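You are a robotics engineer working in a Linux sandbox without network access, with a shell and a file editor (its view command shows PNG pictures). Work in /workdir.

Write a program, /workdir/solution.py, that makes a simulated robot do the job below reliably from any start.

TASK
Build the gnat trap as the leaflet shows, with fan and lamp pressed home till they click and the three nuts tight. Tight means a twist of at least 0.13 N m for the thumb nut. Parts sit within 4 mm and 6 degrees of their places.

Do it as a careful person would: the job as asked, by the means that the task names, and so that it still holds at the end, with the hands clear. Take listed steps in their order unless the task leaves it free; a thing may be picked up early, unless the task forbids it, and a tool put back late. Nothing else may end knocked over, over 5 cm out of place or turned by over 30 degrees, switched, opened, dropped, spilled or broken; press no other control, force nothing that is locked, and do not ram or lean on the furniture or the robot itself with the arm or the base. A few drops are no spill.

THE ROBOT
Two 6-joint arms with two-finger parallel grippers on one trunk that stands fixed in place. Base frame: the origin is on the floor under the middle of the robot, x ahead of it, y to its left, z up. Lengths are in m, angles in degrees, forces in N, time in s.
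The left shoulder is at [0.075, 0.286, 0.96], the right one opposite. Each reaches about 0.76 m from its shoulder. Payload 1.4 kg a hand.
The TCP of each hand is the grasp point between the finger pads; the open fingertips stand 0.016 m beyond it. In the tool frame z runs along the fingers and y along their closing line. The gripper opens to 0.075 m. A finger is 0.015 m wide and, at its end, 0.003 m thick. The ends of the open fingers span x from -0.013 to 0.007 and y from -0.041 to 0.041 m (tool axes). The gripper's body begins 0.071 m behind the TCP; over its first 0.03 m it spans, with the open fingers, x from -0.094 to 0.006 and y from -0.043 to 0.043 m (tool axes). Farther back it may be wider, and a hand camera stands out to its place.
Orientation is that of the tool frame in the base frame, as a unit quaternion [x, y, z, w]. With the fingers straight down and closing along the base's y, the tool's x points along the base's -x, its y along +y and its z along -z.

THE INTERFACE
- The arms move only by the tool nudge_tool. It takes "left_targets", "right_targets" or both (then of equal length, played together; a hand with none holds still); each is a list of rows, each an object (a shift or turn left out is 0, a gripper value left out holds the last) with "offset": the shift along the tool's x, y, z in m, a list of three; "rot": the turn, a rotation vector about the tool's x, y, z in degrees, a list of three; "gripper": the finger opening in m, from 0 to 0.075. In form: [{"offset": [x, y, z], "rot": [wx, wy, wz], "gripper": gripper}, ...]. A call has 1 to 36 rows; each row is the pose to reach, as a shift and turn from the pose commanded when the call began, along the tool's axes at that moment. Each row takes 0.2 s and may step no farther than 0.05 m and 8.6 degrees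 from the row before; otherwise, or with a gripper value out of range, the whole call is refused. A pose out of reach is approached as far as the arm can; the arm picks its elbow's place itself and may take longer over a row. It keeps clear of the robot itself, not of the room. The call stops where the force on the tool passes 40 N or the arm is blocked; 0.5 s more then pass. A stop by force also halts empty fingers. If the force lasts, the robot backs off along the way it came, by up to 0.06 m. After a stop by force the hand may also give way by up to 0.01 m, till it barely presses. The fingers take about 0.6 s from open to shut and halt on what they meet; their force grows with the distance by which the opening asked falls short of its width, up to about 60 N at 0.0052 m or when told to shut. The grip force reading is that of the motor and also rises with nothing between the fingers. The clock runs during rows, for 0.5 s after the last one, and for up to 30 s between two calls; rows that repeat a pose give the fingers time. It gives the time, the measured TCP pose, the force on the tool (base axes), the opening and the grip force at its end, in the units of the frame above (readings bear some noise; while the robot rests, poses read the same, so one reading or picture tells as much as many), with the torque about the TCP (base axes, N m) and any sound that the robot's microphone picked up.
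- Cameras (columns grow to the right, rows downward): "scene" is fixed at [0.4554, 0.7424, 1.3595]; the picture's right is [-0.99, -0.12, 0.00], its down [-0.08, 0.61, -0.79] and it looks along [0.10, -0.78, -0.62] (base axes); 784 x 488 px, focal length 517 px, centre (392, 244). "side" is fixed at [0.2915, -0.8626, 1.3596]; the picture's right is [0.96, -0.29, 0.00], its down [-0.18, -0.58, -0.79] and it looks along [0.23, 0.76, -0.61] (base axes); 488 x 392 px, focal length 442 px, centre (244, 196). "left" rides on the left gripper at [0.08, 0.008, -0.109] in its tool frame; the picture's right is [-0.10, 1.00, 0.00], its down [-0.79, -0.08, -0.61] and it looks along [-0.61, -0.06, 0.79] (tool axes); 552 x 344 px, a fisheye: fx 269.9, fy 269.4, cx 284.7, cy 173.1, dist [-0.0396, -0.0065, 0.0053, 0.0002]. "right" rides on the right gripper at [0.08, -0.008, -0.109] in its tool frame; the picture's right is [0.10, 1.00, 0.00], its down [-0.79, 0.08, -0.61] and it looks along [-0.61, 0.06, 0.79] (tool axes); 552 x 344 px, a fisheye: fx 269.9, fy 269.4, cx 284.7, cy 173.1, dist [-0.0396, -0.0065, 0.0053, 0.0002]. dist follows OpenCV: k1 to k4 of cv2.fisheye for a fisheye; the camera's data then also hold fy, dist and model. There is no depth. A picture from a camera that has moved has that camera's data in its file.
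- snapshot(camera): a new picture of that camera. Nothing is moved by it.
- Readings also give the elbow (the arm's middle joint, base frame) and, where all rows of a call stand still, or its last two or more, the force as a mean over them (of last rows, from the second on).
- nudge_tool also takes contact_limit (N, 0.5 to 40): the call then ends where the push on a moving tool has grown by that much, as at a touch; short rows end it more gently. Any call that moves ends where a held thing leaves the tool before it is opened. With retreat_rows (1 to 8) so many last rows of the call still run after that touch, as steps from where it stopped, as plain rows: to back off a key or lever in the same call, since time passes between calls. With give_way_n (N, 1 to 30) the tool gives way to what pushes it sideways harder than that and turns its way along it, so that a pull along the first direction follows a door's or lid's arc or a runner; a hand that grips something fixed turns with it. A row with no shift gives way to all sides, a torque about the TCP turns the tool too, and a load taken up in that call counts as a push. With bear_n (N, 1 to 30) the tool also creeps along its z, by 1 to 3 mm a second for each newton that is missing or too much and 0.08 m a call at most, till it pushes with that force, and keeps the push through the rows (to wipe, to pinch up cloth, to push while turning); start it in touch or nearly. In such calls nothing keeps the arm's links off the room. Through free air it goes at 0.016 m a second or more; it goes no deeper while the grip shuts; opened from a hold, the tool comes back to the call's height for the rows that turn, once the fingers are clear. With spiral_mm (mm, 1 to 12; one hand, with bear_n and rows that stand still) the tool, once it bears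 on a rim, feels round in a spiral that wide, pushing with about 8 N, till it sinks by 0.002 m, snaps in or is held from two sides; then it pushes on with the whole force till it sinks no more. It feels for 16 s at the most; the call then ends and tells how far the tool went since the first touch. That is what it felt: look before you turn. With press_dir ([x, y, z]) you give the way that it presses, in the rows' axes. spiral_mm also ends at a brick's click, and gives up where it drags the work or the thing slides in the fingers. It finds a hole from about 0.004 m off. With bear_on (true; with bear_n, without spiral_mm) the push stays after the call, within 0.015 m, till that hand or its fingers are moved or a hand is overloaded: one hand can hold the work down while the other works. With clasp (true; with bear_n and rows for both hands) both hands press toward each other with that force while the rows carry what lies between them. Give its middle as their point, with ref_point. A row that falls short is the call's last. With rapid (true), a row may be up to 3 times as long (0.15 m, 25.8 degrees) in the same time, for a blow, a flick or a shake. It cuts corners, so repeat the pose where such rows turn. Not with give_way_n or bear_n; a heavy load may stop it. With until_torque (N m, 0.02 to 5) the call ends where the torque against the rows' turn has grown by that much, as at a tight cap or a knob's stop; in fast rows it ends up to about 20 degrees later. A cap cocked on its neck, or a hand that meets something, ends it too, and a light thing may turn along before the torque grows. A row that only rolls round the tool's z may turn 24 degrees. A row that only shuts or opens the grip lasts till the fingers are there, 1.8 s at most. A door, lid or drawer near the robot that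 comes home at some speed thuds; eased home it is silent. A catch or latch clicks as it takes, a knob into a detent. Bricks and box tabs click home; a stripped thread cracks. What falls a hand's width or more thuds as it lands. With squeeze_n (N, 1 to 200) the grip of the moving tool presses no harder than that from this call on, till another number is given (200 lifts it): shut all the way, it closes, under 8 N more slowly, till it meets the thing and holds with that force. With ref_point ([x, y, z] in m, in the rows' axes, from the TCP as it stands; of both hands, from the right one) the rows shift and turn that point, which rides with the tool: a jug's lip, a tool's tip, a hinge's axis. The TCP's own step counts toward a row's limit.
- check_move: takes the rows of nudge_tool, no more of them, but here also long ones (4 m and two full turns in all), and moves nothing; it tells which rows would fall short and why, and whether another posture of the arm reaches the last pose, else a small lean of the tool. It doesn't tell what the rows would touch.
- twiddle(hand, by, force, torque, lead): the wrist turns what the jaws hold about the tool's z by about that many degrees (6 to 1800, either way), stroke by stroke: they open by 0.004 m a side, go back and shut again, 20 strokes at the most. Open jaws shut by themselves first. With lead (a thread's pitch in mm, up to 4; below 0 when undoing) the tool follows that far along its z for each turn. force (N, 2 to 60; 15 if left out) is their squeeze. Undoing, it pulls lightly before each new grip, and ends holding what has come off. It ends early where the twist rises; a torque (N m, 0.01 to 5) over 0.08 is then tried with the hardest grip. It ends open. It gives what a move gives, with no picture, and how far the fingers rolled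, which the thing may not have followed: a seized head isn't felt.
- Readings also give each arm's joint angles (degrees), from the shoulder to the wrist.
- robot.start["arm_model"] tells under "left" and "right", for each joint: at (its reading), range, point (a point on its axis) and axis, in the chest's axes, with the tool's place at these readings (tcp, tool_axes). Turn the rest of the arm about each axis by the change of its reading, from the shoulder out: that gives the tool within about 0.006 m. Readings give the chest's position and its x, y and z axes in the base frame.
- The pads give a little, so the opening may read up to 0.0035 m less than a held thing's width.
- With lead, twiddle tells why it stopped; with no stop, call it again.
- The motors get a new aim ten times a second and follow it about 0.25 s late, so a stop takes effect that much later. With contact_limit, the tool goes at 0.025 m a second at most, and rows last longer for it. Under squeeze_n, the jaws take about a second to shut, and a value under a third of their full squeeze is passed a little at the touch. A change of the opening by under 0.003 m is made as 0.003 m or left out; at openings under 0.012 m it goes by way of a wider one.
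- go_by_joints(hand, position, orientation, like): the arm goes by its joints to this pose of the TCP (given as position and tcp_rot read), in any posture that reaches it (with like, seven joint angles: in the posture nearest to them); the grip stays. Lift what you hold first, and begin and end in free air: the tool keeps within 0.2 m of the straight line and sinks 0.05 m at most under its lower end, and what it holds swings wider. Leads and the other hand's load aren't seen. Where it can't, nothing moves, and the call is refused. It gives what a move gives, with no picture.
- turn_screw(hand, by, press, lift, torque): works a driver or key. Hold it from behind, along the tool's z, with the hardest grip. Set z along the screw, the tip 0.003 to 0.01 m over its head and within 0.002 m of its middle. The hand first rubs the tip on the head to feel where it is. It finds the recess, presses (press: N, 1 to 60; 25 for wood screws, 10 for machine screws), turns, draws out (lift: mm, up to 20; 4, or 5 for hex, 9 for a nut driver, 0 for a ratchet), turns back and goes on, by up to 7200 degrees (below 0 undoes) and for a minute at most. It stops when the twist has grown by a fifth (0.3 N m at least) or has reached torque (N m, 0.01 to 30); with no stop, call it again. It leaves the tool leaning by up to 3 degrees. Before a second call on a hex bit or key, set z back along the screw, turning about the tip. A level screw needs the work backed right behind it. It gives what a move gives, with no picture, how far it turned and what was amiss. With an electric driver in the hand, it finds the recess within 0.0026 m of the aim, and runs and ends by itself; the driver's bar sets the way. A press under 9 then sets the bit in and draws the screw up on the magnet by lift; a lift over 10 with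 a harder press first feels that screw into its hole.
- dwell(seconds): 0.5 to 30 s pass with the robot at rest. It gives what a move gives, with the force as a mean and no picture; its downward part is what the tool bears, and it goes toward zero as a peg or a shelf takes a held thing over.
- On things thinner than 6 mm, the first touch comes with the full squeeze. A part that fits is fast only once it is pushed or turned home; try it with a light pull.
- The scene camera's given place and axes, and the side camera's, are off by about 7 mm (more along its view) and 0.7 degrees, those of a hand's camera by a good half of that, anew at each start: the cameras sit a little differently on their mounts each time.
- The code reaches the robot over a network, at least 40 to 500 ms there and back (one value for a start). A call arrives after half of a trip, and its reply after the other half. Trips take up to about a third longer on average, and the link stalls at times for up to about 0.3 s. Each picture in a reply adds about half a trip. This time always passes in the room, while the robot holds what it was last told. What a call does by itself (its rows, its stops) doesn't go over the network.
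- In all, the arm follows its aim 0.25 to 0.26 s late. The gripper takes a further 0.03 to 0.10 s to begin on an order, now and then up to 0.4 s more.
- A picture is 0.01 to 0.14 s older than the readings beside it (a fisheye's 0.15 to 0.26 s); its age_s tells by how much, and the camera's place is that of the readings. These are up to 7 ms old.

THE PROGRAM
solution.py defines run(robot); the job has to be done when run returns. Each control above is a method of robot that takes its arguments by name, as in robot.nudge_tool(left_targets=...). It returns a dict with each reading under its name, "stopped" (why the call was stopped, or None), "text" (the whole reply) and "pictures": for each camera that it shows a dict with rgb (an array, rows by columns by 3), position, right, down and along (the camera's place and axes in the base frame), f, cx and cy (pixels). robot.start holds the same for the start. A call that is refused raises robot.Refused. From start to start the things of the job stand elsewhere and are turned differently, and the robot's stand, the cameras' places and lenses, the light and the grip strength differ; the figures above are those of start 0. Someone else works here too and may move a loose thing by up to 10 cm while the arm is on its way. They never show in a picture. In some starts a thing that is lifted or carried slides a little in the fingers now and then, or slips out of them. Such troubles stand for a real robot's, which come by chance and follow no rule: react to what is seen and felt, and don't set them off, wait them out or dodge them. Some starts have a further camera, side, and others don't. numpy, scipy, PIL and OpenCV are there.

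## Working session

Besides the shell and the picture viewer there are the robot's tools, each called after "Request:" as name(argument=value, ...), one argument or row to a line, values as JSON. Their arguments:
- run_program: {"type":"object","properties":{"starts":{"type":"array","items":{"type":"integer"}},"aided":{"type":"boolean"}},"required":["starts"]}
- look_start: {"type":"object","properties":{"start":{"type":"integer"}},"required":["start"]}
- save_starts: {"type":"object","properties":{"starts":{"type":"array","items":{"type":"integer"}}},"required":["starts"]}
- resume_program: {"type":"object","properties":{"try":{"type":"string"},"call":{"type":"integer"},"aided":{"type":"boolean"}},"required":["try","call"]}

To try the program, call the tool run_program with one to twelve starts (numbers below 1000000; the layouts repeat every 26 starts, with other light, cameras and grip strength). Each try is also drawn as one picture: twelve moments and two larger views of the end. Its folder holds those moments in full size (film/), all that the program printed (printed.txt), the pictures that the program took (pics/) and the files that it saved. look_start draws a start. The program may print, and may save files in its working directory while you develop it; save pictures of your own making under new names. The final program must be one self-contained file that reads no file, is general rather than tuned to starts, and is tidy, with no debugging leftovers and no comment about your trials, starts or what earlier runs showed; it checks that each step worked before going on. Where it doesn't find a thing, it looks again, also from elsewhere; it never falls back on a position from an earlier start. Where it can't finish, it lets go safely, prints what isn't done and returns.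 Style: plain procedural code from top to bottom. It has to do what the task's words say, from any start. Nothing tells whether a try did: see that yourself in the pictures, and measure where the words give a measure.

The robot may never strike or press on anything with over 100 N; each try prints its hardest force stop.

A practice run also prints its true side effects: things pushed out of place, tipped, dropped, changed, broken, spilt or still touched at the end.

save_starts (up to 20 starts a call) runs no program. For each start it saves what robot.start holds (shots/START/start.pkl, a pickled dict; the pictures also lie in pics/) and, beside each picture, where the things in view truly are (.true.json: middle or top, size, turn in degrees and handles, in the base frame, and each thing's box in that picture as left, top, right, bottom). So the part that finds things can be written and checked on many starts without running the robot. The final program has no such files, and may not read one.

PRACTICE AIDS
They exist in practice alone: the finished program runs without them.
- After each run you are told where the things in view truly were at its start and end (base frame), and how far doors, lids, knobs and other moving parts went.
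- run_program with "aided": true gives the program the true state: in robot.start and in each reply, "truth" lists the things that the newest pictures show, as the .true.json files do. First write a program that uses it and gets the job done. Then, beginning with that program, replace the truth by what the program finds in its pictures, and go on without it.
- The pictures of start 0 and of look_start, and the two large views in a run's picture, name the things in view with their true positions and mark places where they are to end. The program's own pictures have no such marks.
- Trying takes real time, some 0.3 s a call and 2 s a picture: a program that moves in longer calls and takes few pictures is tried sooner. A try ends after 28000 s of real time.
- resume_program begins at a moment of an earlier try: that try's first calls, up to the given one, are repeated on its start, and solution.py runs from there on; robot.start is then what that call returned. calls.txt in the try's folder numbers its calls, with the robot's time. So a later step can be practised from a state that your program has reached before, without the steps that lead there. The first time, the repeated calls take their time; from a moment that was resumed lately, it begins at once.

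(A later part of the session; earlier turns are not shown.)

```bash
cd /workdir; cat src/c_shapes.py src/d_see.py
```

```text
# ------------------------------------------------------------------------------- shapes

UP = np.array([0.0, 0, 1])
ROD_RING, ROD_TOP = 64, 175
WOOD, GREEN, GREY, BLACK, YELLOW, ORANGE, BLUE, VIOLET, GRASS, UNSEEN = range(10)
BLUNT, SIDES, SHARP = range(3)


def steps(low, high, step):
    return np.linspace(low, high, max(2, math.ceil((high - low) / step) + 1))


def circle(radius, step):
    """Directions round the z axis that lie about a step apart at this radius."""
    angle = np.linspace(0, 2 * math.pi, max(6, int(2 * math.pi * radius / step)), endpoint=False)
    return np.c_[np.cos(angle), np.sin(angle), 0 * angle]


def lattice(xs, ys, zs):
    return np.stack(np.meshgrid(xs, ys, zs, indexing='ij'), -1).reshape(-1, 3).astype(float)


def shape(tubes=(), boxes=(), hulls=(), lines=(), fold=0):
    """A solid that stands on its origin and repeats after a turn by fold (0: any turn).

    A tube is (distance from the axis, inner radius, outer radius, bottom, top, colour, which
    of its edges show); off the axis there are three of it. A box is (xs, ys, zs, colour).
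    """
    tubes = np.array([(*apply(spin(Z, angle), [ring, 0, 0])[:2], *rest) for ring, *rest in tubes
                      for angle in ((0, 120, 240) if ring else (0,))]).reshape(-1, 8)
    skin, hulls, lines = [np.zeros((0, 4))], list(hulls), list(lines)
    for x, y, inner, outer, bottom, top, colour, _ in tubes:
        for radius in steps(inner, outer, 6):
            for z in steps(bottom, top, 4) if radius == outer or 0 < inner == radius else (bottom, top):
                skin.append(np.insert(circle(radius, 5) * radius + [x, y, z], 3, colour, axis=1))
    for *sides, colour in boxes:
        hulls.append(lattice(*sides))
        skin.append(np.insert(lattice(*[steps(*side, 6) for side in sides]), 3, colour, axis=1))
        lines += [(a, b) for a in hulls[-1] for b in hulls[-1] if (a == b).sum() == 2 and (a < b).any()]
    skin = np.vstack(skin)
    corners = np.vstack([skin[:, :3]] + hulls)
    return {'tubes': tubes, 'lines': np.array(lines, float), 'fold': fold,
            'skin': skin[:, :3], 'paint': skin[:, 3].astype(int),
            'corners': corners[ConvexHull(corners).vertices], 'bounds': (corners.min(0), corners.max(0)),
            'hulls': [np.unique(ConvexHull(hull).equations.round(6), axis=0) for hull in hulls]}


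def path(*points):
    return list(zip(points, points[1:]))


BLADE = [(8, -4.6), (27.7, -9.6), (32.2, -7.2), (32.2, 7.2), (27.7, 9.6), (8, 4.6)]
BLADES = [[apply(spin(Z, 72 * i) @ shift(0, 0, 4.2) @ spin(X, 17), np.insert(BLADE, 2, face, axis=1))
           for face in (0.6, -0.7)] for i in range(5)]
SHAPES = {
    'base': shape([(0, 0, 82, 0, 23, GREEN, SHARP), (0, 42.5, 45.6, 24, 30, GREEN, SHARP),
                   (ROD_RING, 0, 3, 24, ROD_TOP, UNSEEN, SHARP)], fold=120),
    'roof': shape([(0, 0, 88, 0, 5, GREEN, SHARP), (0, 0, 38, 5, 10, GREEN, BLUNT),
                   (0, 0, 10.5, 12, 28, BLACK, SHARP), (0, 0, 12, 28, 33, BLACK, SHARP),
                   (ROD_RING, 0, 3.6, 0, 5, UNSEEN, SHARP)], fold=120),
    'duct': shape([(0, 38, 41, 0, 34, GREEN, SHARP), (0, 0, 11.6, 0, 11, UNSEEN, SHARP),
                   (0, 0, 1.5, 11, 20, UNSEEN, BLUNT), (ROD_RING, 3.6, 10, 0, 6, GREEN, SHARP),
                   (49, 0, 8, 0, 6, GREEN, BLUNT)], fold=120),
    'rack': shape([], [((-52, 52), (-75, 75), (0, 10), ORANGE)], fold=180),
    'block': shape([(0, 0, 7, 0, 20, UNSEEN, SHARP)], [((-25, 25), (-30, 30), (0, 20), ORANGE)], fold=180),
    'leaflet': shape([], [((0, 40), (-235, 235), (0, 320), UNSEEN)]),
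    'grid': shape([(0, 37.8, 46, 0, 9, GREY, SHARP), (0, 6.9, 13, 9, 24, GREY, SHARP),
                   (0, 13, 37.8, 7, 9, UNSEEN, BLUNT)]),
    'cup': shape([(0, 38, 41, 0, 40, GREY, SHARP), (0, 13.2, 16.6, 4, 10.5, GREY, SHARP),
                  (0, 0, 38, 0, 4, GREY, BLUNT)]),
    'rotor': shape([(0, 0, 7.7, 0, 19.5, BLUE, SHARP), (0, 8, 28, 3, 5, BLUE, BLUNT),
                    (0, 8, 32, 1, 7, UNSEEN, BLUNT)], hulls=[np.vstack(faces) for faces in BLADES],
                   lines=[line for top, _ in BLADES for line in path(*top)], fold=72),
    'lamp': shape([(0, 0, 10, 21, 40, VIOLET, SIDES), (0, 0, 6, 40, 45, VIOLET, BLUNT),
                   (0, 0, 11, 13, 21, UNSEEN, SHARP), (0, 0, 6, 0, 13, YELLOW, SHARP)]),
    'lure': shape([(0, 0, 12.5, 0, 24, YELLOW, SHARP)]),
    'nut': shape([(0, 3.3, 11, 0, 12, YELLOW, SHARP)]),
    'long': shape([(0, 3.4, 8, 0, 88, BLACK, SHARP)]),
    'short': shape([(0, 3.4, 8, 0, 44, GREY, SHARP)]),
}
# The discs only stand for the blades' colour and bulk; they hide nothing.
SHAPES['rotor']['tubes'] = SHAPES['rotor']['tubes'][:1]

# A finger, from its pad outward; its sections are (far edge, thickness, z).
SECTIONS = [(-4, 2.6, 16), (-21, 5.1, 0), (-35, 7.7, -14), (-55, 16, -32), (-92, 22, -46), (-92, 24, -70)]
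FINGER = shape(hulls=[np.vstack([lattice((x, 6.5), (0, y), [z]) for x, y, z in SECTIONS[i:j]])
                      for i, j in ((0, 2), (1, 3), (2, 4), (3, 6))],
               lines=path((6, 2.9, 12), (6, 5.1, 0), (6, 7.7, -14), (6, 21, -45))
               + path((-6, 0.6, 14), (-21, 0.9, 0), (-40, 2.4, -20)))
PALM = shape(hulls=[lattice((-94, 7), (-43, 43), (-86, -59)),
                    np.vstack([circle(31, 24) * 31 + [-44, 0, z] for z in (-80, -197)]),
                    lattice((-15, 20), (-8, 8), (-126, -114))])
STALK = shape(hulls=[lattice((20, 80), (-12, 12), (-126, -114)),
                     np.vstack([lattice([x], (-22, 22), [z]) for x, z in
                                ((72, -104), (90, -101), (104, -122), (90, -138), (72, -136))])])


def hand_bodies(pose, gap):
    finger = shift(0, gap / 2, 0)
    return [(FINGER, pose @ finger), (FINGER, pose @ np.diag([1, -1, 1, 1]) @ finger),
            (PALM, pose), (STALK, pose)]


def distance(solid, points):
    """How far each point lies outside the solid, at least."""
    tubes = solid['tubes']
    radial = norm(points[:, None, :2] - tubes[:, :2], axis=2)
    across = np.maximum(radial - tubes[:, 3], np.where(tubes[:, 2] > 0, tubes[:, 2] - radial, -99))
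    along = np.maximum(tubes[:, 4] - points[:, 2:], points[:, 2:] - tubes[:, 5])
    faces = [(planes[:, :3] @ points.T + planes[:, 3:]).max(0) for planes in solid['hulls']]
    return np.vstack([np.maximum(across, along).T] + faces).min(0)


def blocked(solid, points, eye, margin):
    """Whether the solid, grown by the margin, lies between each point and the eye."""
    way = eye - points + 1e-9
    x, y, inner, outer, bottom, top = solid['tubes'].T[:6, :, None]
    ends = (np.array([bottom - margin, top + margin]) - points[:, Z]) / way[:, Z]
    enter, leave = ends.min(0).clip(0, 1), ends.max(0).clip(0, 1)
    x, y = points[:, X] - x, points[:, Y] - y
    nearest = -(x * way[:, X] + y * way[:, Y]) / (way[:, :2] ** 2).sum(1)
    radial = [np.hypot(x + at * way[:, X], y + at * way[:, Y])
              for at in (enter, leave, nearest.clip(enter, leave))]
    hit = ((enter < leave) & (radial[2] < outer + margin)
           & (np.maximum(*radial[:2]) > inner - margin)).any(0)
    for planes in solid['hulls']:
        rate = planes[:, :3] @ way.T + 1e-12
        at = (margin - planes[:, 3:] - planes[:, :3] @ points.T) / rate
        hit |= np.where(rate < 0, at, 0).max(0).clip(0) < np.where(rate > 0, at, 1).min(0).clip(max=1)
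    return hit


def hidden(bodies, points, eye, margin):
    hit = np.zeros(len(points), bool)
    for solid, pose in bodies:
        hit |= blocked(solid, apply(inv(pose), points), apply(inv(pose), eye), margin)
    return hit


def outline(solid, eye):
    """Points on the edges that show from the eye, with their tangents and outward directions."""
    edges = []
    for x, y, inner, outer, bottom, top, _, shows in solid['tubes'][solid['tubes'][:, 7] != BLUNT]:
        step = norm(eye - [x, y, (bottom + top) / 2]) / 90
        for radius, sign in ((outer, 1), (inner, -1))[:1 + (inner > 0)] if shows == SHARP else ():
            radial = circle(radius, max(step, math.sqrt(step * radius / 5)))
            edges += [(radial * radius + [x, y, z], np.cross(UP, radial), sign * radial + up * UP)
                      for z, up in ((bottom, -1), (top, 1))]
        away = norm(eye[:2] - [x, y])
        for side in (-1, 1) if away > outer and top - bottom > 7 else ():
            radial = spin(Z, bearing(eye[:2] - [x, y]) + side * math.degrees(math.acos(outer / away)))[:3, X]
            heights = steps(bottom + 1.5, top - 1.5, step ** 2 * 90 / away)
            edges.append((radial * outer + [x, y, 0] + np.outer(heights, UP), UP, radial))
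    for a, b in solid['lines']:
        count = math.ceil(norm(b - a) / norm(eye - a) * 70)
        edges.append((a + np.outer(np.arange(count) + 0.5, b - a) / count, unit(b - a), 0))
    return [np.vstack(column) for column in zip(*[np.broadcast_arrays(*edge) for edge in edges])]


# ------------------------------------------------------------------------------- fitting shapes to pictures

RANDOM = np.random.default_rng(0)


def sample(image, pixels, method=cv2.INTER_LINEAR, outside=0):
    """The image's values at pixels of any array shape."""
    flat = pixels.reshape(-1, 2).astype(np.float32)
    padded = np.pad(flat, ((0, 1024 - len(flat) % 1024), (0, 0))).reshape(-1, 1024, 2)
    values = cv2.remap(image, padded, None, method, borderValue=outside)
    return values.reshape(-1, *image.shape[2:])[:len(flat)].reshape(pixels.shape[:-1] + image.shape[2:])


def prepare(view, margin):
    """Adds to a picture its colour gradients and the mask of what its own hand leaves free."""
    height, width = view['rgb'].shape[:2]
    ray = rays(view, np.dstack(np.meshgrid(np.arange(1, width, 3), np.arange(1, height, 3))))
    covered = hidden(view['own'], apply(view['pose'], ray.reshape(-1, 3) * 400), view['pose'][:3, 3], margin)
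    free = ~covered.reshape(ray.shape[:2]) & (ray[..., Z] > 0.53)
    view['free'] = np.pad(free.repeat(3, 0).repeat(3, 1)[2:height - 2, 2:width - 2], 2).astype(np.uint8)
    smooth = cv2.GaussianBlur(np.sqrt(view['rgb'] + np.float32(20)), (0, 0), 0.6)
    view['slopes'] = [cv2.Scharr(smooth, -1, dx, 1 - dx, scale=1 / 32) for dx in (1, 0)]


def contrast(view, pixels, normals):
    """How strongly the picture changes along the normals, and not across them."""
    gx, gy = [sample(slope, pixels, cv2.INTER_CUBIC) for slope in view['slopes']]
    nx, ny = normals[..., :1], normals[..., 1:]
    return norm(gx * nx + gy * ny, axis=-1) - 0.5 * norm(gy * nx - gx * ny, axis=-1)


def in_picture(view, points):
    seen = apply(inv(view['pose']), points)
    pixels = project(view, seen)
    return pixels, (sample(view['free'], pixels, cv2.INTER_NEAREST) > 0) & (seen[..., Z] > 0)


def visible_edges(view, solid, pose, others):
    """The solid's edge points that the view shows, as pixels with their normals, with how far
    they move for a small move of the solid, and how far for a swelling of it."""
    eye = view['pose'][:3, 3]
    points, tangents, outward = outline(solid, apply(inv(pose), eye))
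    placed = apply(pose, points)
    shown = in_picture(view, placed)[1] & ~blocked(solid, points, apply(inv(pose), eye), -0.1)
    shown[shown] = ~hidden(others, placed[shown], eye, 0.8)
    points, tangents, outward = points[shown], tangents[shown], outward[shown]
    to_camera = inv(view['pose']) @ pose
    pixels = project(view, apply(to_camera, points))
    rate = np.stack([project(view, apply(to_camera, points + step)) - pixels
                     for step in np.eye(3) * 0.01], -1) / 0.01
    normals = unit(np.einsum('nij,nj->ni', rate, tangents))[:, ::-1] * [-1, 1]
    motion = np.concatenate([rate, np.radians(np.cross(points[:, None], rate))], -1)
    swell = np.einsum('ni,nij,nj->n', normals, rate, outward) / norm(rate[:, 0], axis=1)
    return pixels, normals, motion, swell


def fit(solid, pose, spread, views, others):
    """Fits a solid to the edges in the views, given the covariance of its pose about its own axes.

    Gives the information matrix and vector of the measured move, the share of edge points that
    found an edge, and their number.
    """
    def edges(move):
        return [(view, *visible_edges(view, solid, pose @ screw(move), others)) for view in views]

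    move, seen = np.zeros(6), edges(np.zeros(6))
    count = sum(len(pixels) for _, pixels, *_ in seen)
    if count < 10:
        return np.zeros((6, 6)), move, 0, 0
    values, vectors = np.linalg.eigh(spread)
    root, best = vectors * np.sqrt(values.clip(0)), np.zeros(6)
    doubt = max(np.abs(motion @ root).max(initial=0) for *_, motion, _ in seen)
    for width in [width for width in (1.3, 0.5, 0.2) if width * doubt > 0.7]:
        trials = np.vstack([best, best + width * RANDOM.normal(size=(500, 6))])
        scores, every = [], slice(None, None, math.ceil(count / 130))
        for view, pixels, normals, motion, _ in seen:
            moved = pixels[every] + np.tensordot(trials @ root.T, motion[every], (1, 2))
            scores.append(np.tanh(contrast(view, moved, normals[every]).clip(0) / 0.35))
        best = trials[np.argmax(min(count, 60) * np.hstack(scores).mean(1) - 0.4 * (trials ** 2).sum(1))]
        move = root @ best
    offsets = np.arange(-2.5, 2.6, 0.25)
    for width in (1.5, 1, 0.7):
        rows, misses, strengths = [], [], []
        for view, pixels, normals, motion, swell in edges(move) if move.any() else seen:
            profile = contrast(view, pixels[:, None] + offsets[:, None] * normals[:, None], normals[:, None])
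            left, middle, right = profile[:, :-2], profile[:, 1:-1], profile[:, 2:]
            peaks = np.tanh(middle / 0.35) * ((middle > left) & (middle >= right) & (middle > 0.05))
            peak = np.arange(len(pixels)), (peaks / (1 + (offsets[1:-1] / width) ** 2)).argmax(1)
            vertex = (left - right) / np.minimum(left + right - 2 * middle, -1e-9) / 2
            misses.append(offsets[1:-1][peak[1]] + 0.25 * vertex[peak].clip(-1, 1))
            rows.append(np.c_[np.einsum('ni,nij->nj', normals, motion), swell])
            strengths.append(peaks[peak])
        rows, misses, strengths = np.vstack(rows), np.hstack(misses), np.hstack(strengths)
        left_over = misses
        for _ in range(3):
            weights = strengths / (1 + (left_over / width) ** 2) ** 2
            weighted = rows.T * weights / (0.45 ** 2 * max(1, weights.sum() / 25 / len(views)))
            matrix, vector = weighted @ rows, weighted @ (misses + rows[:, :6] @ move)
            swelling = matrix[6] / (matrix[6, 6] + 0.4 ** -2)
            matrix, vector = matrix - np.outer(swelling, matrix[6]), vector - swelling * vector[6]
            better = spread @ np.linalg.solve(np.eye(6) + matrix[:6, :6] @ spread, vector[:6])
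            swollen = (vector[6] - matrix[6, :6] @ better) * 0.4 ** 2
            left_over = misses - rows @ np.r_[better - move, swollen]
        move = better
    support = np.sum((strengths > 0.3) & (np.abs(left_over) < 0.9)) / max(1, len(misses))
    return matrix[:6, :6], vector[:6], support, len(misses)
```

```bash
cd /workdir; cat src/e_find.py src/f_know.py
```

```text
# ------------------------------------------------------------------------------- finding things

# Each colour's tone beside that of the table: log red/green, log blue/yellow, log brightness.
TONES = np.array([(0, 0, -0.1), (-0.16, -0.12, -0.5), (-0.04, 0.1, 0.1), (-0.03, 0.08, -1.1),
                  (0.13, -0.75, 0), (0.2, -0.35, 0.1), (-0.4, 0.65, -0.1), (0.25, 0.6, 0),
                  (-0.08, -0.33, -0.3)])
LEVELS = np.array([1, 4, 8, 12, 16, 20, 24, 32, 40, 48, 64, 80, 96])
CELL = 3
RACK = (52, 75)
SIZES = [('base', 'roof', 'duct', 'rack'), ('block', 'grid', 'cup', 'rotor'),
         ('lamp', 'lure', 'nut', 'long', 'short')]
KINDS = [kind for size in SIZES for kind in size] + ['nut', 'long', 'short'] * 2
SPACERS = ('short', 'long')


def tones(view):
    red, green, blue = np.log(cv2.GaussianBlur(view['rgb'] + np.float32(8), (0, 0), 1)).transpose(2, 0, 1)
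    return np.dstack([red - green, blue - (red + green) / 2, (red + green + blue) / 3])


def table_tone(views):
    found = []
    for view in views:
        pixels, shown = in_picture(view, lattice(steps(400, 700, 9), steps(-500, 500, 9), [0]))
        found.append(sample(tones(view), pixels[shown]))
    return np.median(np.vstack(found), 0)


def paint(view, table):
    """Names each pixel's colour, given the table's tone in this camera."""
    tone = tones(view) - table.astype(np.float32)
    wooden = (norm(tone[..., :2] * [2, 1], axis=2) < 0.03) & (view['free'] > 0)
    if wooden.sum() > 3000:
        tone[..., 2] -= np.median(tone[wooden, 2])
    unlike = [(((tone - colour) * np.float32([2, 1, 0.13])) ** 2).sum(2) for colour in TONES.astype(np.float32)]
    view['colours'] = np.argmin(unlike, 0).astype(np.uint8)


def colour_votes(views):
    """For each cell of the space over the table, the share of views that see each colour there."""
    votes = np.zeros((UNSEEN, len(LEVELS), *table_grid(CELL).shape[:2]), np.float32)
    for view in views:
        for level, height in enumerate(LEVELS):
            cells = table_grid(CELL, height)
            near = np.nonzero(norm(cells - view['pose'][:3, 3], axis=2) < 560)
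            pixels, shown = in_picture(view, cells[near])
            votes[(sample(view['colours'], pixels, cv2.INTER_NEAREST), level, *near)] += shown
    return votes / (votes.sum(0) + 0.2)


def lies(pose):
    return pose[Z, Z] < 0.5


def postures(kind):
    """The ways in which the kind may rest on the table, each as a list of turned poses."""
    solid = SHAPES[kind]
    ways = [[spin(Z, angle) for angle in range(0, solid['fold'] if kind in ('duct', 'rack', 'block') else 1, 12)]]
    if kind in ('lamp', 'short', 'long', 'lure'):
        radius, _, length = solid['skin'].max(0)
        ways.append([spin(Z, angle) @ shift(-length / 2, 0, radius) @ spin(Y, 90)
                     for angle in range(0, 360 if kind == 'lamp' else 180, 15)])
    return ways


def colour_matches(kind, poses, votes, taken):
    """Poses in the free cells where the kind's colours fill its shape and end there, best first."""
    solid = SHAPES[kind]
    skin, colours = [solid[key][solid['paint'] != UNSEEN] for key in ('skin', 'paint')]
    padded = np.pad(votes, ((0, 0), (0, 0), (40, 40), (40, 40)))

    def share(points, colours):
        probes = RANDOM.permutation(np.flatnonzero(points[:, Z] > 1))[:120]
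        levels = np.abs(points[probes, 2:] - LEVELS).argmin(1)
        return sum(padded[colour, level, i:, j:][:len(taken), :taken.shape[1]] for colour, level, (i, j)
                   in zip(colours[probes], levels, np.rint(points[probes, :2] / CELL + 40).astype(int))) / len(probes)

    def score(pose):
        points = apply(pose, skin)
        edges = ConvexHull(points[:, :2]).equations
        depth = points[:, :2] @ edges[:, :2].T + edges[:, 2]
        halo, rim = points + edges[depth.argmax(1)] * [9, 9, 0], depth.max(1) > -2
        return share(points, colours) - share(halo[rim], colours[rim])

    scores = np.array([score(pose) for pose in poses])
    best = np.where(taken, 0, scores.max(0))
    peaks = np.argwhere((best == cv2.dilate(best, np.ones((13, 13)))) & (best > 0.05))
    return sorted([(best[i, j], shift(table_grid(CELL)[i, j]) @ poses[scores[:, i, j].argmax()])
                   for i, j in peaks], key=lambda match: -match[0])


def resting_spread(pose, slide, turn, rock=1):
    """The covariance, about its own axes, of a thing that may have slid and turned on the table."""
    axes = np.kron(np.eye(2), pose[:3, :3])
    tilt = 0.05 if pose[Z, Z] > 0.9 else 1.5
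    return axes.T @ np.diag([slide, slide, rock * (0.2 + tilt / 2), rock * tilt, rock * tilt, turn]) ** 2 @ axes


def settle(kind, pose, views, others):
    """Brings a rough pose onto the edges in the views; also gives the share that found an edge."""
    solid = SHAPES[kind]
    views = sorted([view for view in views if in_picture(view, apply(pose, solid['skin'][::7]))[1].mean() > 0.3],
                   key=lambda view: norm((view['pose'] - pose)[:3, 3]))[:6]

    def sharpness(turned):
        return np.mean(np.tanh(np.hstack([[0]] + [contrast(view, *visible_edges(view, solid, turned, others)[:2])
                                                  for view in views]).clip(0) / 0.35))

    for slide in (8, 2, 1):
        if slide == 2 and kind in ('base', 'roof', 'rotor'):
            pose = max((pose @ spin(Z, angle) for angle in range(0, solid['fold'], 3)), key=sharpness)
        spread = resting_spread(pose, slide, 1 + slide)
        matrix, vector, support, count = fit(solid, pose, spread, views, others)
        pose = pose @ screw(spread @ np.linalg.solve(np.eye(6) + matrix @ spread, vector))
    return pose, support * count / (count + 10)


def search(kinds, views, known, hints):
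    """Finds things of these kinds beside the known ones, by their colours and at the hinted poses.
    Known things, hints and finds are each a kind with a pose."""
    def wanted(kind):
        return [other for other, _ in found].count(kind) < kinds.count(kind)

    def take(kind, pose):
        apart = [norm(apply(place, SHAPES[other]['skin'].mean(0)) - apply(pose, SHAPES[kind]['skin'].mean(0)))
                 for other, place in found if other != 'rack']
        if wanted(kind) and min(apart, default=99) > (15 if kind in SIZES[-1] else 40):
            found.append((kind, pose))

    def off_rack(points):
        racks = [pose for kind, pose in found if kind == 'rack'] or [shift(0, 0, 0)]
        return (np.abs(apply(inv(racks[0]), points)[..., :2]) - RACK).max(-1)

    votes, cells, found = colour_votes(views), table_grid(CELL), []
    for size in SIZES:
        bodies, doubtful = [(SHAPES[kind], pose) for kind, pose in known + found], []
        taken = np.uint8(np.hypot(cells[..., X] - 60, np.abs(cells[..., Y]) - 300) > 770)
        for kind, pose in known + found:
            if kind != 'rack' and pose[Z, 3] < 20:
                corners = (apply(pose, SHAPES[kind]['skin']) - cells[0, 0])[:, 1::-1] / CELL
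                cv2.fillConvexPoly(taken, cv2.convexHull(np.int32(np.rint(corners))), 1)
        if size is SIZES[-1]:
            # Against the orange rack, grey looks like wood.
            votes[GREY] += votes[WOOD] * (off_rack(cells) < 0)
        for kind in filter(wanted, size):
            trials = [(0.45, pose) for other, pose in hints if other == kind]
            matches = [match for poses in postures(kind) for match in colour_matches(kind, poses, votes, taken)]
            for score, pose in sorted(matches, key=lambda match: -match[0])[:4 + 10 * kinds.count(kind)]:
                off = off_rack(pose[:3, 3])
                trials += [(score, pose)] * int(off > -9) + [(score, shift(0, 0, 10) @ pose)] * int(off < 9)
            for score, pose in trials:
                if wanted(kind):
                    pose, support = settle(kind, pose, views, bodies)
                    # The gaps between the planks look much like lying spacers.
                    score = support + score / 3 - 0.1 * (kind in SPACERS and lies(pose))
                    note('  find', kind, score, pose[:3, 3], pose[Z, Z]) if score > 0.55 else 0
                    if score > 0.85:
                        take(kind, pose)
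                    elif score > 0.68:
                        doubtful.append((score, kind, pose))
        for _, kind, pose in sorted(doubtful, key=lambda find: -find[0]):
            take(kind, pose)
    return found


def leaflet_pose(points):
    """The pose of the leaning board on which most features above the far table lie."""
    points = points[(np.abs(points - [850, 0, 170]) < [200, 650, 150]).all(1)]
    triples = RANDOM.choice(points, (500, 3))
    normals = unit(np.cross(triples[:, 1] - triples[:, 0], triples[:, 2] - triples[:, 0]))
    on = ((np.abs(np.einsum('tpi,ti->tp', points - triples[:, :1], normals)) < 3)
          & (np.abs(np.abs(normals[:, 2:]) - 0.5) < 0.2))
    best = on.sum(1).argmax()
    back = normals[best] * np.sign(normals[best, X])
    pose = spin(Z, bearing(back)) @ spin(Y, -math.degrees(math.asin(back[Z])))
    low, high = np.percentile(apply(inv(pose), points[on[best]]), (1, 99), axis=0)
    pose = pose @ shift((low + high) / 2)
    return pose @ shift(0, 0, -pose[Z, 3] / pose[Z, Z])
# ------------------------------------------------------------------------------- what is known

# A Kalman filter holds both arms' errors and each thing's pose. A thing is 'on' the table
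# (None), a hand or the base, and its pose counts from there.
ARM = {'left': slice(0, ERRORS), 'right': slice(ERRORS, 2 * ERRORS)}
BELIEF = {'errors': np.zeros(2 * ERRORS), 'spread': np.diag(np.tile(ERROR_SPREAD, 2) ** 2)}
THINGS, JOINTS, NOW = {}, {}, {}
SEATED = np.diag([0.8, 0.8, 0.5, 0.4, 0.4, 0.5]) ** 2
BACKLASH = np.array([0.08, 0, 0, 0, 0.04, 0])


def adjoint(pose):
    """Turns a small move about the pose's own axes into the same move about the world's."""
    matrix = np.kron(np.eye(2), pose[:3, :3])
    matrix[:3, 3:] = np.radians(np.cross(pose[:3, 3], pose[:3, :3].T).T)
    return matrix


def place_of(name):
    if name is None:
        return np.eye(4)
    if name in SIDE:
        return true_hand(name, JOINTS[name], BELIEF['errors'][ARM[name]])
    return place_of(THINGS[name]['on']) @ THINGS[name]['pose']


def solid_of(name):
    return SHAPES[THINGS[name]['kind']]


def gap_of(hand):
    return NOW[hand + '_finger_gap'] * 1000


def drift(name, place=true_hand):
    """How a hand or thing moves in the world for a unit of each unknown of the filter."""
    rows = np.zeros((6, len(BELIEF['spread'])))
    if name in SIDE:
        rows[:, ARM[name]] = sensitivity(place, name, JOINTS[name], BELIEF['errors'][ARM[name]])
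    elif name is not None:
        rows[:, THINGS[name]['slot']] = adjoint(place_of(name))
        rows += drift(THINGS[name]['on'])
    return rows


def note_joints(hand, q):
    """Takes a new reading of the joints; the farther they have moved, the less is known of their play."""
    q = np.clip(JOINTS[hand], q - BACKLASH, q + BACKLASH)
    slots = np.arange(2 * ERRORS)[ARM[hand]][PLAY]
    kept = math.exp(-(np.abs(q - JOINTS[hand]).max() + 0.2) / 12)
    BELIEF['errors'][slots] *= kept
    BELIEF['spread'][slots] *= kept
    BELIEF['spread'][:, slots] *= kept
    BELIEF['spread'][slots, slots] += (1 - kept ** 2) * ERROR_SPREAD[PLAY] ** 2
    JOINTS[hand] = q


def put(name, pose, on, spread):
    """Forgets where a thing was, and takes it to be at this pose on its support."""
    if name not in THINGS:
        size = len(BELIEF['spread'])
        THINGS[name] = {'kind': name.split()[0], 'slot': slice(size, size + 6)}
        BELIEF['spread'] = np.pad(BELIEF['spread'], (0, 6))
    slot = THINGS[name]['slot']
    THINGS[name].update(pose=pose, on=on)
    BELIEF['spread'][slot] = BELIEF['spread'][:, slot] = 0
    BELIEF['spread'][slot, slot] = spread


def looseness(name, slide, turn):
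    """The covariance of a thing's having shifted and turned by about so much on its support."""
    if THINGS[name]['on'] is None:
        return resting_spread(THINGS[name]['pose'], slide, turn, 0)
    return np.diag(np.repeat([slide, turn], 3) ** 2.0)


def loosen(name, slide, turn):
    slot = THINGS[name]['slot']
    BELIEF['spread'][slot, slot] += looseness(name, slide, turn)


def correct(rows, matrix, vector):
    """Takes in a measurement of what the rows give, as an information matrix and vector."""
    spread = BELIEF['spread']
    gain = spread @ rows.T @ inv(np.eye(len(rows)) + matrix @ rows @ spread @ rows.T)
    step = gain @ vector
    spread -= gain @ matrix @ rows @ spread
    spread[:] = (spread + spread.T) / 2
    BELIEF['errors'] += step[:2 * ERRORS]
    for thing in THINGS.values():
        thing['pose'] = thing['pose'] @ screw(step[thing['slot']])


def measure(view, name):
    """Corrects the filter by a thing's edges in a view.

    Gives True or False for whether it is where it was thought to be, None if the view cannot tell.
    """
    hand, pose, solid = view['hand'], place_of(name), solid_of(name)
    view['pose'] = true_camera(hand, JOINTS[hand], BELIEF['errors'][ARM[hand]])
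    eye = view['pose'][:3, 3]
    others = [(solid_of(other), place_of(other)) for other in THINGS if other != name
              and norm(place_of(other)[:3, 3] - eye) < norm(pose[:3, 3] - eye) + 200]
    others += hand_bodies(place_of(OTHER[hand]), gap_of(OTHER[hand]))
    rows = inv(adjoint(pose)) @ (drift(name) - drift(hand, true_camera))
    rows[5] *= solid['fold'] > 0
    spread = rows @ BELIEF['spread'] @ rows.T
    matrix, vector, support, count = fit(solid, pose, spread, [view], others)
    if count < 14:
        return None
    if support < 0.5 and THINGS[name]['on'] in (None, *SIDE):
        wider = fit(solid, pose, spread + looseness(name, 6, 7), [view], others)
        if wider[2] > max(0.55, support + 0.2) and wider[3] > count / 2:
            loosen(name, 6, 7)
            matrix, vector, support, count = wider
    if support > 0.45:
        correct(rows, matrix, vector)
    return None if 0.3 < support <= 0.45 else bool(support > 0.45)
```

```bash
cd /workdir; cat src/g_plan.py src/h_move.py
```

```text
# ------------------------------------------------------------------------------- finding ways

ARM_RADIUS = 40


def joints_to(hand, pose):
    """The joint readings that bring the hand truly to the pose; they may lie past the limits."""
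    errors = BELIEF['errors'][ARM[hand]]
    aim = joints_for(hand, pose)
    q = aim - errors[OFFSET]
    for _ in range(3):
        if slack(q) > -6:
            q = q + aim - joints_for(hand, true_hand(hand, q, errors))
    return q


def arm_balls(hand, q):
    """Centres of balls that cover the forearm and the wrist."""
    _, _, fore, wrist, _ = chain(hand, q)
    return np.vstack([apply(fore, [(-35 * i, 0, 0) for i in range(8)]),
                      apply(wrist, [(0, 0, 37), (0, 0, 0), (30, 0, 0), (55, 0, 0)])])


def load_of(hand):
    return [(solid_of(name), thing['pose']) for name, thing in THINGS.items() if thing['on'] == hand]


def skin_of(solid, pose):
    return np.insert(apply(pose, solid['skin']), 3, 0, axis=1)


def arm_cloud(hand, pose):
    bodies = hand_bodies(pose, gap_of(hand)) + [(solid, pose @ held) for solid, held in load_of(hand)]
    corners = np.vstack([apply(place, solid['corners'][::1 + len(solid['corners']) // 100]) for solid, place in bodies])
    return np.vstack([np.insert(arm_balls(hand, joints_for(hand, pose)), 3, ARM_RADIUS + 10, axis=1), np.insert(corners, 3, 15, axis=1)])


def obstacles(without=()):
    """Balls (x, y, z, radius) that cover the things which no hand holds."""
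    return np.vstack([skin_of(solid_of(name), place_of(name)) for name, thing in THINGS.items()
                      if thing['on'] not in SIDE and name not in without])


def room(hand, pose, gap, cloud, load=()):
    """The least distance of the arm and its load from the table, the obstacles and the end of
    its reach, up to 30."""
    q = joints_for(hand, pose)
    least = 30 if slack(q) > 12 else min(30, 6 * slack(joints_to(hand, pose)) - 4)
    if least < -9:
        return least
    near = cloud[cdist([apply(pose, [-10, 0, -60])], cloud[:, :3])[0] < 220]
    for solid, place in hand_bodies(pose, gap) + [(solid, pose @ held) for solid, held in load]:
        low, high = solid['bounds']
        local = apply(inv(place), near[:, :3])
        around = np.maximum(low - local, local - high).T.max(0) < least + near[:, 3]
        least = min(least, apply(place, solid['corners'])[:, Z].min())
        if around.any():
            least = min(least, (distance(solid, local[around]) - near[around, 3]).min())
    balls = arm_balls(hand, q)
    tall = cloud[cloud[:, Z] + cloud[:, 3] > balls[:, Z].min() - ARM_RADIUS - least]
    return (cdist(balls, tall[:, :3]) - tall[:, 3] - ARM_RADIUS).min(initial=least)


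def way_out(hand, pose, gap, cloud, load=()):
    """Poses that lead in straight lines from a pose among things into open space, or None."""
    start = room(hand, pose, gap, cloud, load)
    if start > 20:
        return [pose]
    ahead = spin(Z, bearing(pose[:3, Z] - pose[:3, X]))
    for need, lift, turn, rise in itertools.product((8, 4, 1), (0, 15), (0, 25, -25, 60, -60), (90, 60, 35, 12)):
        if rise == 90 and (lift or turn):
            continue
        corner = shift(0, 0, lift) @ pose
        direction = (ahead @ spin(Z, turn) @ spin(Y, rise))[:3, X] * -1
        for place in between(pose, corner, 8)[:lift] + between(corner, shift(direction * 260) @ corner, 8):
            free = room(hand, place, gap, cloud, load)
            if free < min(need, start - 0.5):
                break
            if free > 20:
                return [pose, corner, place] if lift and place[Z, 3] > corner[Z, 3] else [pose, place]
    return None


def route(hand, start, goal, gap, cloud, load=()):
    """Joint angles that lead through open space from one pose to another, or None."""
    def clear(a, b):
        shares = RANDOM.permutation(steps(0, 1, 2 / (np.abs(b - a).max() + 0.1)))
        return all(room(hand, chain(hand, a + share * (b - a))[-1], gap, cloud, load) > least for share in shares)

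    def raised(pose, scale):
        inward = unit((SHOULDER[hand] - pose[:3, 3]) * [1, 1, 0])
        return shift(scale * (RANDOM.random() * UP + RANDOM.random() * inward + RANDOM.normal(0, 0.15, 3))) @ pose

    least = min(13, room(hand, start, gap, cloud, load) - 1)
    for scale in [0] + list(np.linspace(60, 400, 150)):
        vias = [raised(pose, scale) for pose in (start, goal) if scale and RANDOM.random() < 0.8]
        stops = [joints_for(hand, pose) for pose in [start, *vias, goal]]
        if all(slack(joints_to(hand, pose)) > 3 for pose in vias) and all(map(clear, stops, stops[1:])):
            return [joints_to(hand, pose) for pose in [*vias, goal]]
    return None


def viewpoint(hand, target, gap, cloud, across=None):
    """A free pose from which the hand's camera sees the target point: steeply from above, or at
    right angles to a direction. None if there is none."""
    others = [(solid_of(name), place_of(name)) for name in THINGS if THINGS[name]['on'] not in SIDE
              and distance(solid_of(name), apply(inv(place_of(name)), target[None]))[0] > 12]
    choices = []
    for heading, pitch, away in itertools.product(range(-120, 121, 15), range(-15, 50, 15), (200, 250, 310, 380)):
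        axes = pointing(heading, pitch)
        sight = (axes @ CAMERA[hand])[:3, :3] @ unit(np.array([0, -0.22, 1]))
        eye = target - away * sight
        cost = away / 100 + (pitch / 30 if across is None else 4 * abs(sight @ across) - pitch / 60)
        choices.append((cost, eye, shift(eye - apply(axes, CAMERA[hand][:3, 3])) @ axes))
    for _, eye, pose in sorted(choices, key=lambda choice: choice[0]):
        if (slack(joints_for(hand, pose)) > 6 and room(hand, pose, gap, cloud) > 25
                and not hidden(others, target[None], eye, 6)[0]):
            return pose
    return None
# ------------------------------------------------------------------------------- moving and looking

AIM, ROBOT, CLICKS, GROUND = {}, {}, [], []
LAG = {hand: np.zeros(6) for hand in SIDE}
STIFFNESS = np.array([300, 350, 250, 13, 13, 13])  # of the joints, in N m per radian
PARKED = {hand: shift(240, 450 * side, 280) @ pointing(30 * side, 0) for hand, side in SIDE.items()}


def need(condition, trouble):
    """Gives the condition back, or breaks off the step if it is None or False."""
    if condition is None or condition is False or condition is np.False_:
        raise RuntimeError(trouble)
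    return condition


def reading(hand):
    pose = shift(np.multiply(NOW[hand + '_position'], 1000) - [0, 0, TABLE])
    pose[:3, :3] = Rotation.from_quat(NOW[hand + '_tcp_rot']).as_matrix()
    return pose


def play(hand, script, **options):
    """Commands a script of poses, one in 0.2 s, and finger openings. Gives whether all was played."""
    scale, course = 3 if options.get('rapid') else 1, [(AIM[hand], {})]
    for item in script:
        if np.ndim(item):
            course += [(pose, {}) for pose in between(course[-1][0], item, 48 * scale, 8.4 * scale)]
        else:
            course.append((course[-1][0], {'gripper': item / 1000}))
    for first in range(1, len(course), 36):
        part = course[first:first + 36]
        moves = [unscrew(inv(AIM[hand]) @ pose) for pose, _ in part]
        rows = [dict(grip, offset=(move[:3] / 1000).tolist(), rot=move[3:].tolist())
                for move, (_, grip) in zip(moves, part)]
        reply = ROBOT['robot'].nudge_tool(**{hand + '_targets': rows}, **options)
        NOW.update(reply)
        CLICKS.extend(re.findall('heard:.*(snap|click)', reply['text']))
        note_joints(hand, joints_for(hand, reading(hand)))
        if reply['stopped'] or 'out of reach' in reply['text']:
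            AIM[hand] = reading(hand)
            need('left the tool' not in str(reply['stopped']), 'a part slipped out of the fingers')
            return False
        AIM[hand] = part[-1][0]
    return True


def eased(hand, stops, speed=40):
    """Poses for a smooth move through joint angles that comes to rest at each of them."""
    poses = []
    for a, b in zip(stops, stops[1:]):
        for count in itertools.count(1):
            part = [chain(hand, a + (b - a) * share)[-1] for share in smooth_shares(count)]
            moves = np.array([unscrew(inv(p) @ q) for p, q in zip(part, part[1:])])
            if max(norm(moves[:, :3], axis=1).max() / speed, norm(moves[:, 3:], axis=1).max() / 8) < 1:
                break
        poses += part[1:] + part[-1:]
    return poses


def smooth_shares(count):
    return (1 - np.cos(np.linspace(0, math.pi, count + 1))) / 2


def command(hand, pose, force=0):
    """The pose to command so that the hand truly comes to this one and pushes down with the force."""
    q = joints_to(hand, pose)
    q = q + np.clip(2 * (q - JOINTS[hand]), -BACKLASH, BACKLASH) - LAG[hand]
    q = q.clip(LOWEST + 0.5, HIGHEST - 0.5)
    if force:
        rise = np.array([(chain(hand, q + step)[-1] - chain(hand, q)[-1])[Z, 3] for step in np.eye(6) / 100])
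        q = q - np.degrees(force * np.degrees(rise / 10) / STIFFNESS)
    return chain(hand, q.clip(LOWEST + 0.5, HIGHEST - 0.5))[-1]


def slide(hand, *poses, step=8, touch=False):
    """Moves in straight lines through true poses. Unless it may touch, the joints' lag is learnt."""
    way = []
    for a, b in zip((place_of(hand), *poses), poses):
        way += between(a, b, step, step / 3) + [b]
    done = play(hand, [command(hand, pose) for pose in way])
    if not touch:
        need(done, 'the hand met something')
        lag = joints_for(hand, reading(hand)) - joints_for(hand, AIM[hand])
        LAG[hand] += 0.3 * (lag - LAG[hand]).clip(-0.6, 0.6)


def fingers(hand, gap, **options):
    play(hand, [gap, AIM[hand]], **options)


def all_around(hand, *poses):
    """Obstacles for a hand: the things, and the other arm where it is and at these poses."""
    other = OTHER[hand]
    return np.vstack([obstacles()] + [arm_cloud(other, pose) for pose in (place_of(other), *poses)])


def back_out(hand):
    """Takes the hand and its load out from among the things; straight up if no way is clear."""
    start = place_of(hand)
    way = (way_out(hand, start, gap_of(hand), all_around(hand), load_of(hand))
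           or [start, shift(0, 0, max(10, 230 - start[Z, 3])) @ start])
    if way[1:]:
        slide(hand, *way[1:], step=10)


def travel(hand, goal):
    """Takes the hand and its load to a true pose, keeping clear of everything."""
    if norm(unscrew(inv(place_of(hand)) @ goal)) < 8:
        return slide(hand, goal)
    around = gap_of(hand), all_around(hand), load_of(hand)
    into = need(way_out(hand, goal, *around), 'no way in for the hand')[::-1]
    back_out(hand)
    stops = need(route(hand, place_of(hand), into[0], *around), 'no free way for the hand')
    need(play(hand, eased(hand, [joints_for(hand, AIM[hand])] + stops, 30 if load_of(hand) else 40)),
         'the hand met something on its way')
    if into[1:]:
        slide(hand, *into[1:], step=10)


def park(*hands):
    for hand in hands:
        if norm(unscrew(inv(place_of(hand)) @ PARKED[hand])) > 60:
            travel(hand, PARKED[hand])


def picture(hand, margin=2):
    errors = BELIEF['errors'][ARM[hand]]
    view = dict(ROBOT['robot'].snapshot(camera=hand)['pictures'][hand], hand=hand, q=JOINTS[hand],
                pose=true_camera(hand, JOINTS[hand], errors),
                own=hand_bodies(place_of(hand), gap_of(hand))[:3])
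    prepare(view, margin)
    return view


def look(hand, *names):
    """Measures things in a new picture. Gives for each whether it showed where expected."""
    view = picture(hand)
    return {name: measure(view, name) for name in dict.fromkeys(names)}


# Poses of the left hand for a look over the table: x, y, z, heading, pitch and roll.
SURVEY = [(330, 460, 240, 10, 10, 0), (420, 500, 240, -40, 10, 0), (530, 420, 240, 20, 25, 0),
          (560, 220, 240, -25, 30, 0), (450, 250, 240, 45, 10, 0), (450, 90, 250, -10, 20, -20),
          (330, 80, 240, -60, -5, 0), (260, 170, 300, -10, 15, 20), (300, 300, 260, -50, 0, 0)]


def survey_views():
    """Pictures of the table from both hands; from other poses each time."""
    def go(hand, pose):
        poses = eased(hand, [joints_for(hand, AIM[hand]), joints_for(hand, pose)])
        need(play(hand, [75] + poses + poses[-1:]), 'the hand met something above the table')

    views = []
    for hand in SIDE:
        go(hand, PARKED[hand])
    for hand, side in SIDE.items():
        for stop in SURVEY:
            change = RANDOM.uniform([-25, -30, 0, -12, 0, -5], [0, 30, 20, 12, 6, 5]) * bool(THINGS)
            x, y, z, heading, pitch, roll = stop + change
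            go(hand, shift(x, y * side, z) @ pointing(heading * side, pitch, roll * side))
            views.append(picture(hand, 7))
        go(hand, PARKED[hand])
    return views


def survey(*hints):
    """Looks over the table, learns the arms' errors and finds all things that are not yet mounted."""
    mounted = [thing for thing in THINGS.values() if thing['on'] not in (None, *SIDE)]
    known = [(thing['kind'], place_of(name)) for name, thing in THINGS.items() if thing['on']]
    hints += tuple((thing['kind'], thing['pose']) for thing in THINGS.values() if thing['on'] is None)
    views = survey_views()
    errors, spread, points = calibrate(views)
    for hand in SIDE:
        own = [view for view in views if view['hand'] == hand]
        table = table_tone(own)
        for view in own:
            tool = view['pose'] @ inv(CAMERA[hand] @ screw(errors[ARM[hand]][MOUNT]))
            view['own'] = hand_bodies(tool, 75)[:3]
            prepare(view, 2)
            paint(view, table)
    kinds = list((Counter(KINDS) - Counter(thing['kind'] for thing in mounted)).elements())
    found = [('leaflet', leaflet_pose(points))]
    found += search(kinds, views, found + known, hints)
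    base = need(dict(found).get('base'), 'the base is not in sight')
    # The first rod stays the first; to begin with, it is the farthest one.
    ahead = place_of('base')[:3, X] if THINGS else base[:3, 3]
    base[:] = max((base @ spin(Z, angle) for angle in (0, 120, 240)), key=lambda pose: pose[:3, X] @ ahead)
    BELIEF.update(errors=errors, spread=spread)
    THINGS.clear()
    for kind, pose, on in [(*find, None) for find in found] + [(t['kind'], t['pose'], t['on']) for t in mounted]:
        put(f'{kind} {len(THINGS)}' if KINDS.count(kind) > 1 else kind, pose, on,
            SEATED if on else resting_spread(pose, 1, 1))
    GROUND.extend(pose[:2, 3] for _, pose in found[1:])
    note('survey missing', list((Counter(kinds) - Counter(kind for kind, _ in found)).elements()))
```

```bash
cd /workdir; cat src/i_hold.py
```

```text
# ------------------------------------------------------------------------------- choosing grips

# For each kind: the width to grip, the height of the grip, and its depth beyond the TCP.
GRIPS = {'cup': (3, 32, 9), 'duct': (3, 26, 9), 'lure': (25, 17, 10), 'rotor': (16, 17, 11),
         'grid': (26, 18.5, 10), 'lamp': (20, 33, 10), 'short': (16, 34, 6), 'long': (16, 62, 4),
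         'roof': (24, 28, 4), 'nut': (22, 8.5, 11)}


def grips(kind, lying):
    """Tool poses in the thing's frame, each with a cost for its awkwardness, cheapest first."""
    _, height, depth = GRIPS[kind]
    pitches = [*range(-15, 50, 3 if kind == 'cup' else 5), *range(50, 72, 2)]
    found = []
    for pitch in [*range(40, 141, 10), *range(-120, -39, 10)] if lying else pitches:
        for heading in np.arange(0, 120, 7.5) if kind in ('duct', 'roof') else [0]:
            for side in (-39.5, 39.5) if kind in ('cup', 'duct') else [0]:
                ahead = 0.27 * pitch - 7 if side else 0
                found.append((abs(abs(pitch) - 25) / 60, spin(Z, heading) @ shift(ahead, side, height)
                              @ pointing(0, pitch) @ shift(-1, 0, -depth)))
    return sorted(found, key=lambda grip: grip[0])


def gaps(kind):
    """The openings for taking, holding and letting go."""
    width = GRIPS[kind][0]
    return width + 14, width, max(13, width + 5)


def turned(kind, pose):
    """The poses that look the same as this one."""
    ends = [pose]
    if kind in SPACERS and lies(pose):
        ends.append(pose @ shift(0, 0, SHAPES[kind]['bounds'][1][Z]) @ spin(Y, 180))
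    step = {'duct': 120, 'roof': 120, 'cup': 3}.get(kind, 7.5)
    return [end @ spin(Z, angle) for end in ends for angle in np.arange(0, 360, step)]


def cheapest(hand, kind, pose, grip, judge):
    """The three best turns of a pose for a grip, as (cost, pose, what the judge found)."""
    options, best = [], []
    for option in turned(kind, pose):
        tool = option @ grip
        if abs(tool[Z, Y]) < 0.3:
            q = joints_for(hand, tool) - BELIEF['errors'][ARM[hand]][OFFSET]
            strain = (abs(q[4] - 90) + abs(q[5])) / 200 + max(0, 8 - slack(q)) / 8 + 5 * abs(tool[Z, Y])
            options += [(strain, option)] * int(slack(q) > -4)
    for strain, option in sorted(options, key=lambda option: option[0]):
        if best and strain > best[0][0]:
            break
        cost, finding = judge(option @ grip)
        if cost < math.inf:
            best = sorted(best + [(strain + cost, option, finding)], key=lambda option: option[0])
    return best[:3]


def tightness(least):
    return 7 / (min(least, 8) + 2) - 0.7


def pick_options(hand, kind, pose, grip, cloud):
    def judge(tool):
        least = room(hand, tool, gaps(kind)[0], cloud)
        return tightness(least) if least > 0.8 else math.inf, None

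    cloud = np.vstack([cloud, skin_of(SHAPES[kind], pose)])
    return cheapest(hand, kind, pose, grip, judge)


def seat_options(hand, kind, target, grip, cloud, margin=0.8):
    """Turns of a target (pose, height to start from, greatest fall), each with its best fall."""
    pose, entry, greatest = target

    def judge(tool):
        best, least = (math.inf, None), 30
        spare = slack(joints_to(hand, shift(0, 0, entry + 4) @ tool))
        if spare < 2 + margin:
            return best
        for height in sorted({*steps(0, entry + 4, 12), *steps(0, greatest, 4)}, reverse=True):
            least = min(least, *[room(hand, shift(0, 0, height) @ tool, gap, cloud) for gap in gaps(kind)[1:]])
            if least < margin:
                break
            if height <= greatest:
                best = min(best, (tightness(least) + 2.5 * height / max(1, greatest), height))
        return best[0] + max(0, 8 - spare) / 8, best[1]

    return cheapest(hand, kind, pose, grip, judge)


def lift_off(kind):
    """How far a thing is first lifted straight up; the long spacers stand on pegs."""
    return shift(0, 0, 25 if kind == 'long' else 6)


def can_pick(hand, kind, pose, grip, cloud):
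    solid = SHAPES[kind]
    return (way_out(hand, pose @ grip, gaps(kind)[0], np.vstack([cloud, skin_of(solid, pose)]))
            and way_out(hand, lift_off(kind) @ pose @ grip, gaps(kind)[1], cloud, [(solid, inv(grip))]))


def can_seat(hand, kind, pose, entry, fall, grip, cloud):
    solid = SHAPES[kind]
    return (way_out(hand, shift(0, 0, entry + 4) @ pose @ grip, gaps(kind)[1], cloud, [(solid, inv(grip))])
            and way_out(hand, shift(0, 0, fall) @ pose @ grip, gaps(kind)[2], cloud))


def plan(kind, pose, target, cloud):
    """The cost, hand, turned pose and grip that best bring a thing to a target, or None."""
    choices = []
    for awkward, grip in grips(kind, lies(pose)):
        if len(choices) > 5 and awkward + 0.3 > min(choice[0] for choice in choices):
            break
        for hand in SIDE:
            picks = pick_options(hand, kind, pose, grip, cloud)
            seats = picks and seat_options(hand, kind, target, grip, cloud)
            choices += [(awkward + a + b, hand, start, grip, end, fall)
                        for a, start, _ in picks for b, end, fall in seats]
    for cost, hand, start, grip, end, fall in sorted(choices, key=lambda choice: choice[0])[:25]:
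        if can_pick(hand, kind, start, grip, cloud) and can_seat(hand, kind, end, target[1], fall, grip, cloud):
            return cost, hand, start, grip
    return None


def aim_for(hand, name, target):
    """The best turn of a target for the thing as it is held, and its fall; or None."""
    kind, grip, cloud = THINGS[name]['kind'], inv(THINGS[name]['pose']), obstacles()
    for _, end, fall in seat_options(hand, kind, target, grip, cloud, -1):
        if can_seat(hand, kind, end, target[1], fall, grip, cloud):
            return end, fall
    return None


def free_places(name, count):
    """Targets for putting a thing down on the bare table, between the places where things stood."""
    kind, cloud = THINGS[name]['kind'], obstacles([name])
    ways, found = postures(kind), []
    for _ in range(20 * count):
        spot = RANDOM.dirichlet([0.6] * 3) @ RANDOM.choice(GROUND, 3)
        pose = shift(spot, 0) @ spin(Z, RANDOM.uniform(0, 360)) @ ways[RANDOM.integers(len(ways))][0]
        steady = lies(pose) or kind not in ('lamp', 'long')
        footprint = apply(pose, SHAPES[kind]['corners'])[::3, :2]
        if steady and len(found) < count and cdist([*footprint, spot], cloud[:, :2]).min() > 20:
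            found.append((pose, 12, 0))
    return found


def swing_for(foot, cloud):
    """The hand, the grip and the first and last heading that turn a nut the farthest in one stroke."""
    swings = []
    for hand, pitch in itertools.product(SIDE, range(20, 56, 5)):
        grip, run = shift(0, 0, GRIPS['nut'][1]) @ pointing(0, pitch) @ shift(-1, 0, -GRIPS['nut'][2]), []
        for heading in range(-175, 180, 5):
            tool = foot @ spin(Z, heading) @ grip
            free = slack(joints_to(hand, tool)) > 3 and room(hand, tool, NUT_GAP, cloud) > 2
            run = run + [heading] if free else []
            if len(run) > 4:
                reach, mean = min(100, run[-1] - run[0]) / 2, np.mean(run)
                swings.append((min(len(run), 25) - abs(pitch - 35) / 15, hand, grip, mean + reach, mean - reach))
    for _, hand, grip, first, last in sorted(swings, key=lambda swing: -swing[0]):
        if all(way_out(hand, foot @ spin(Z, heading) @ grip, NUT_GAP, cloud) for heading in (first, last)):
            return hand, grip, first, last
    return None
```

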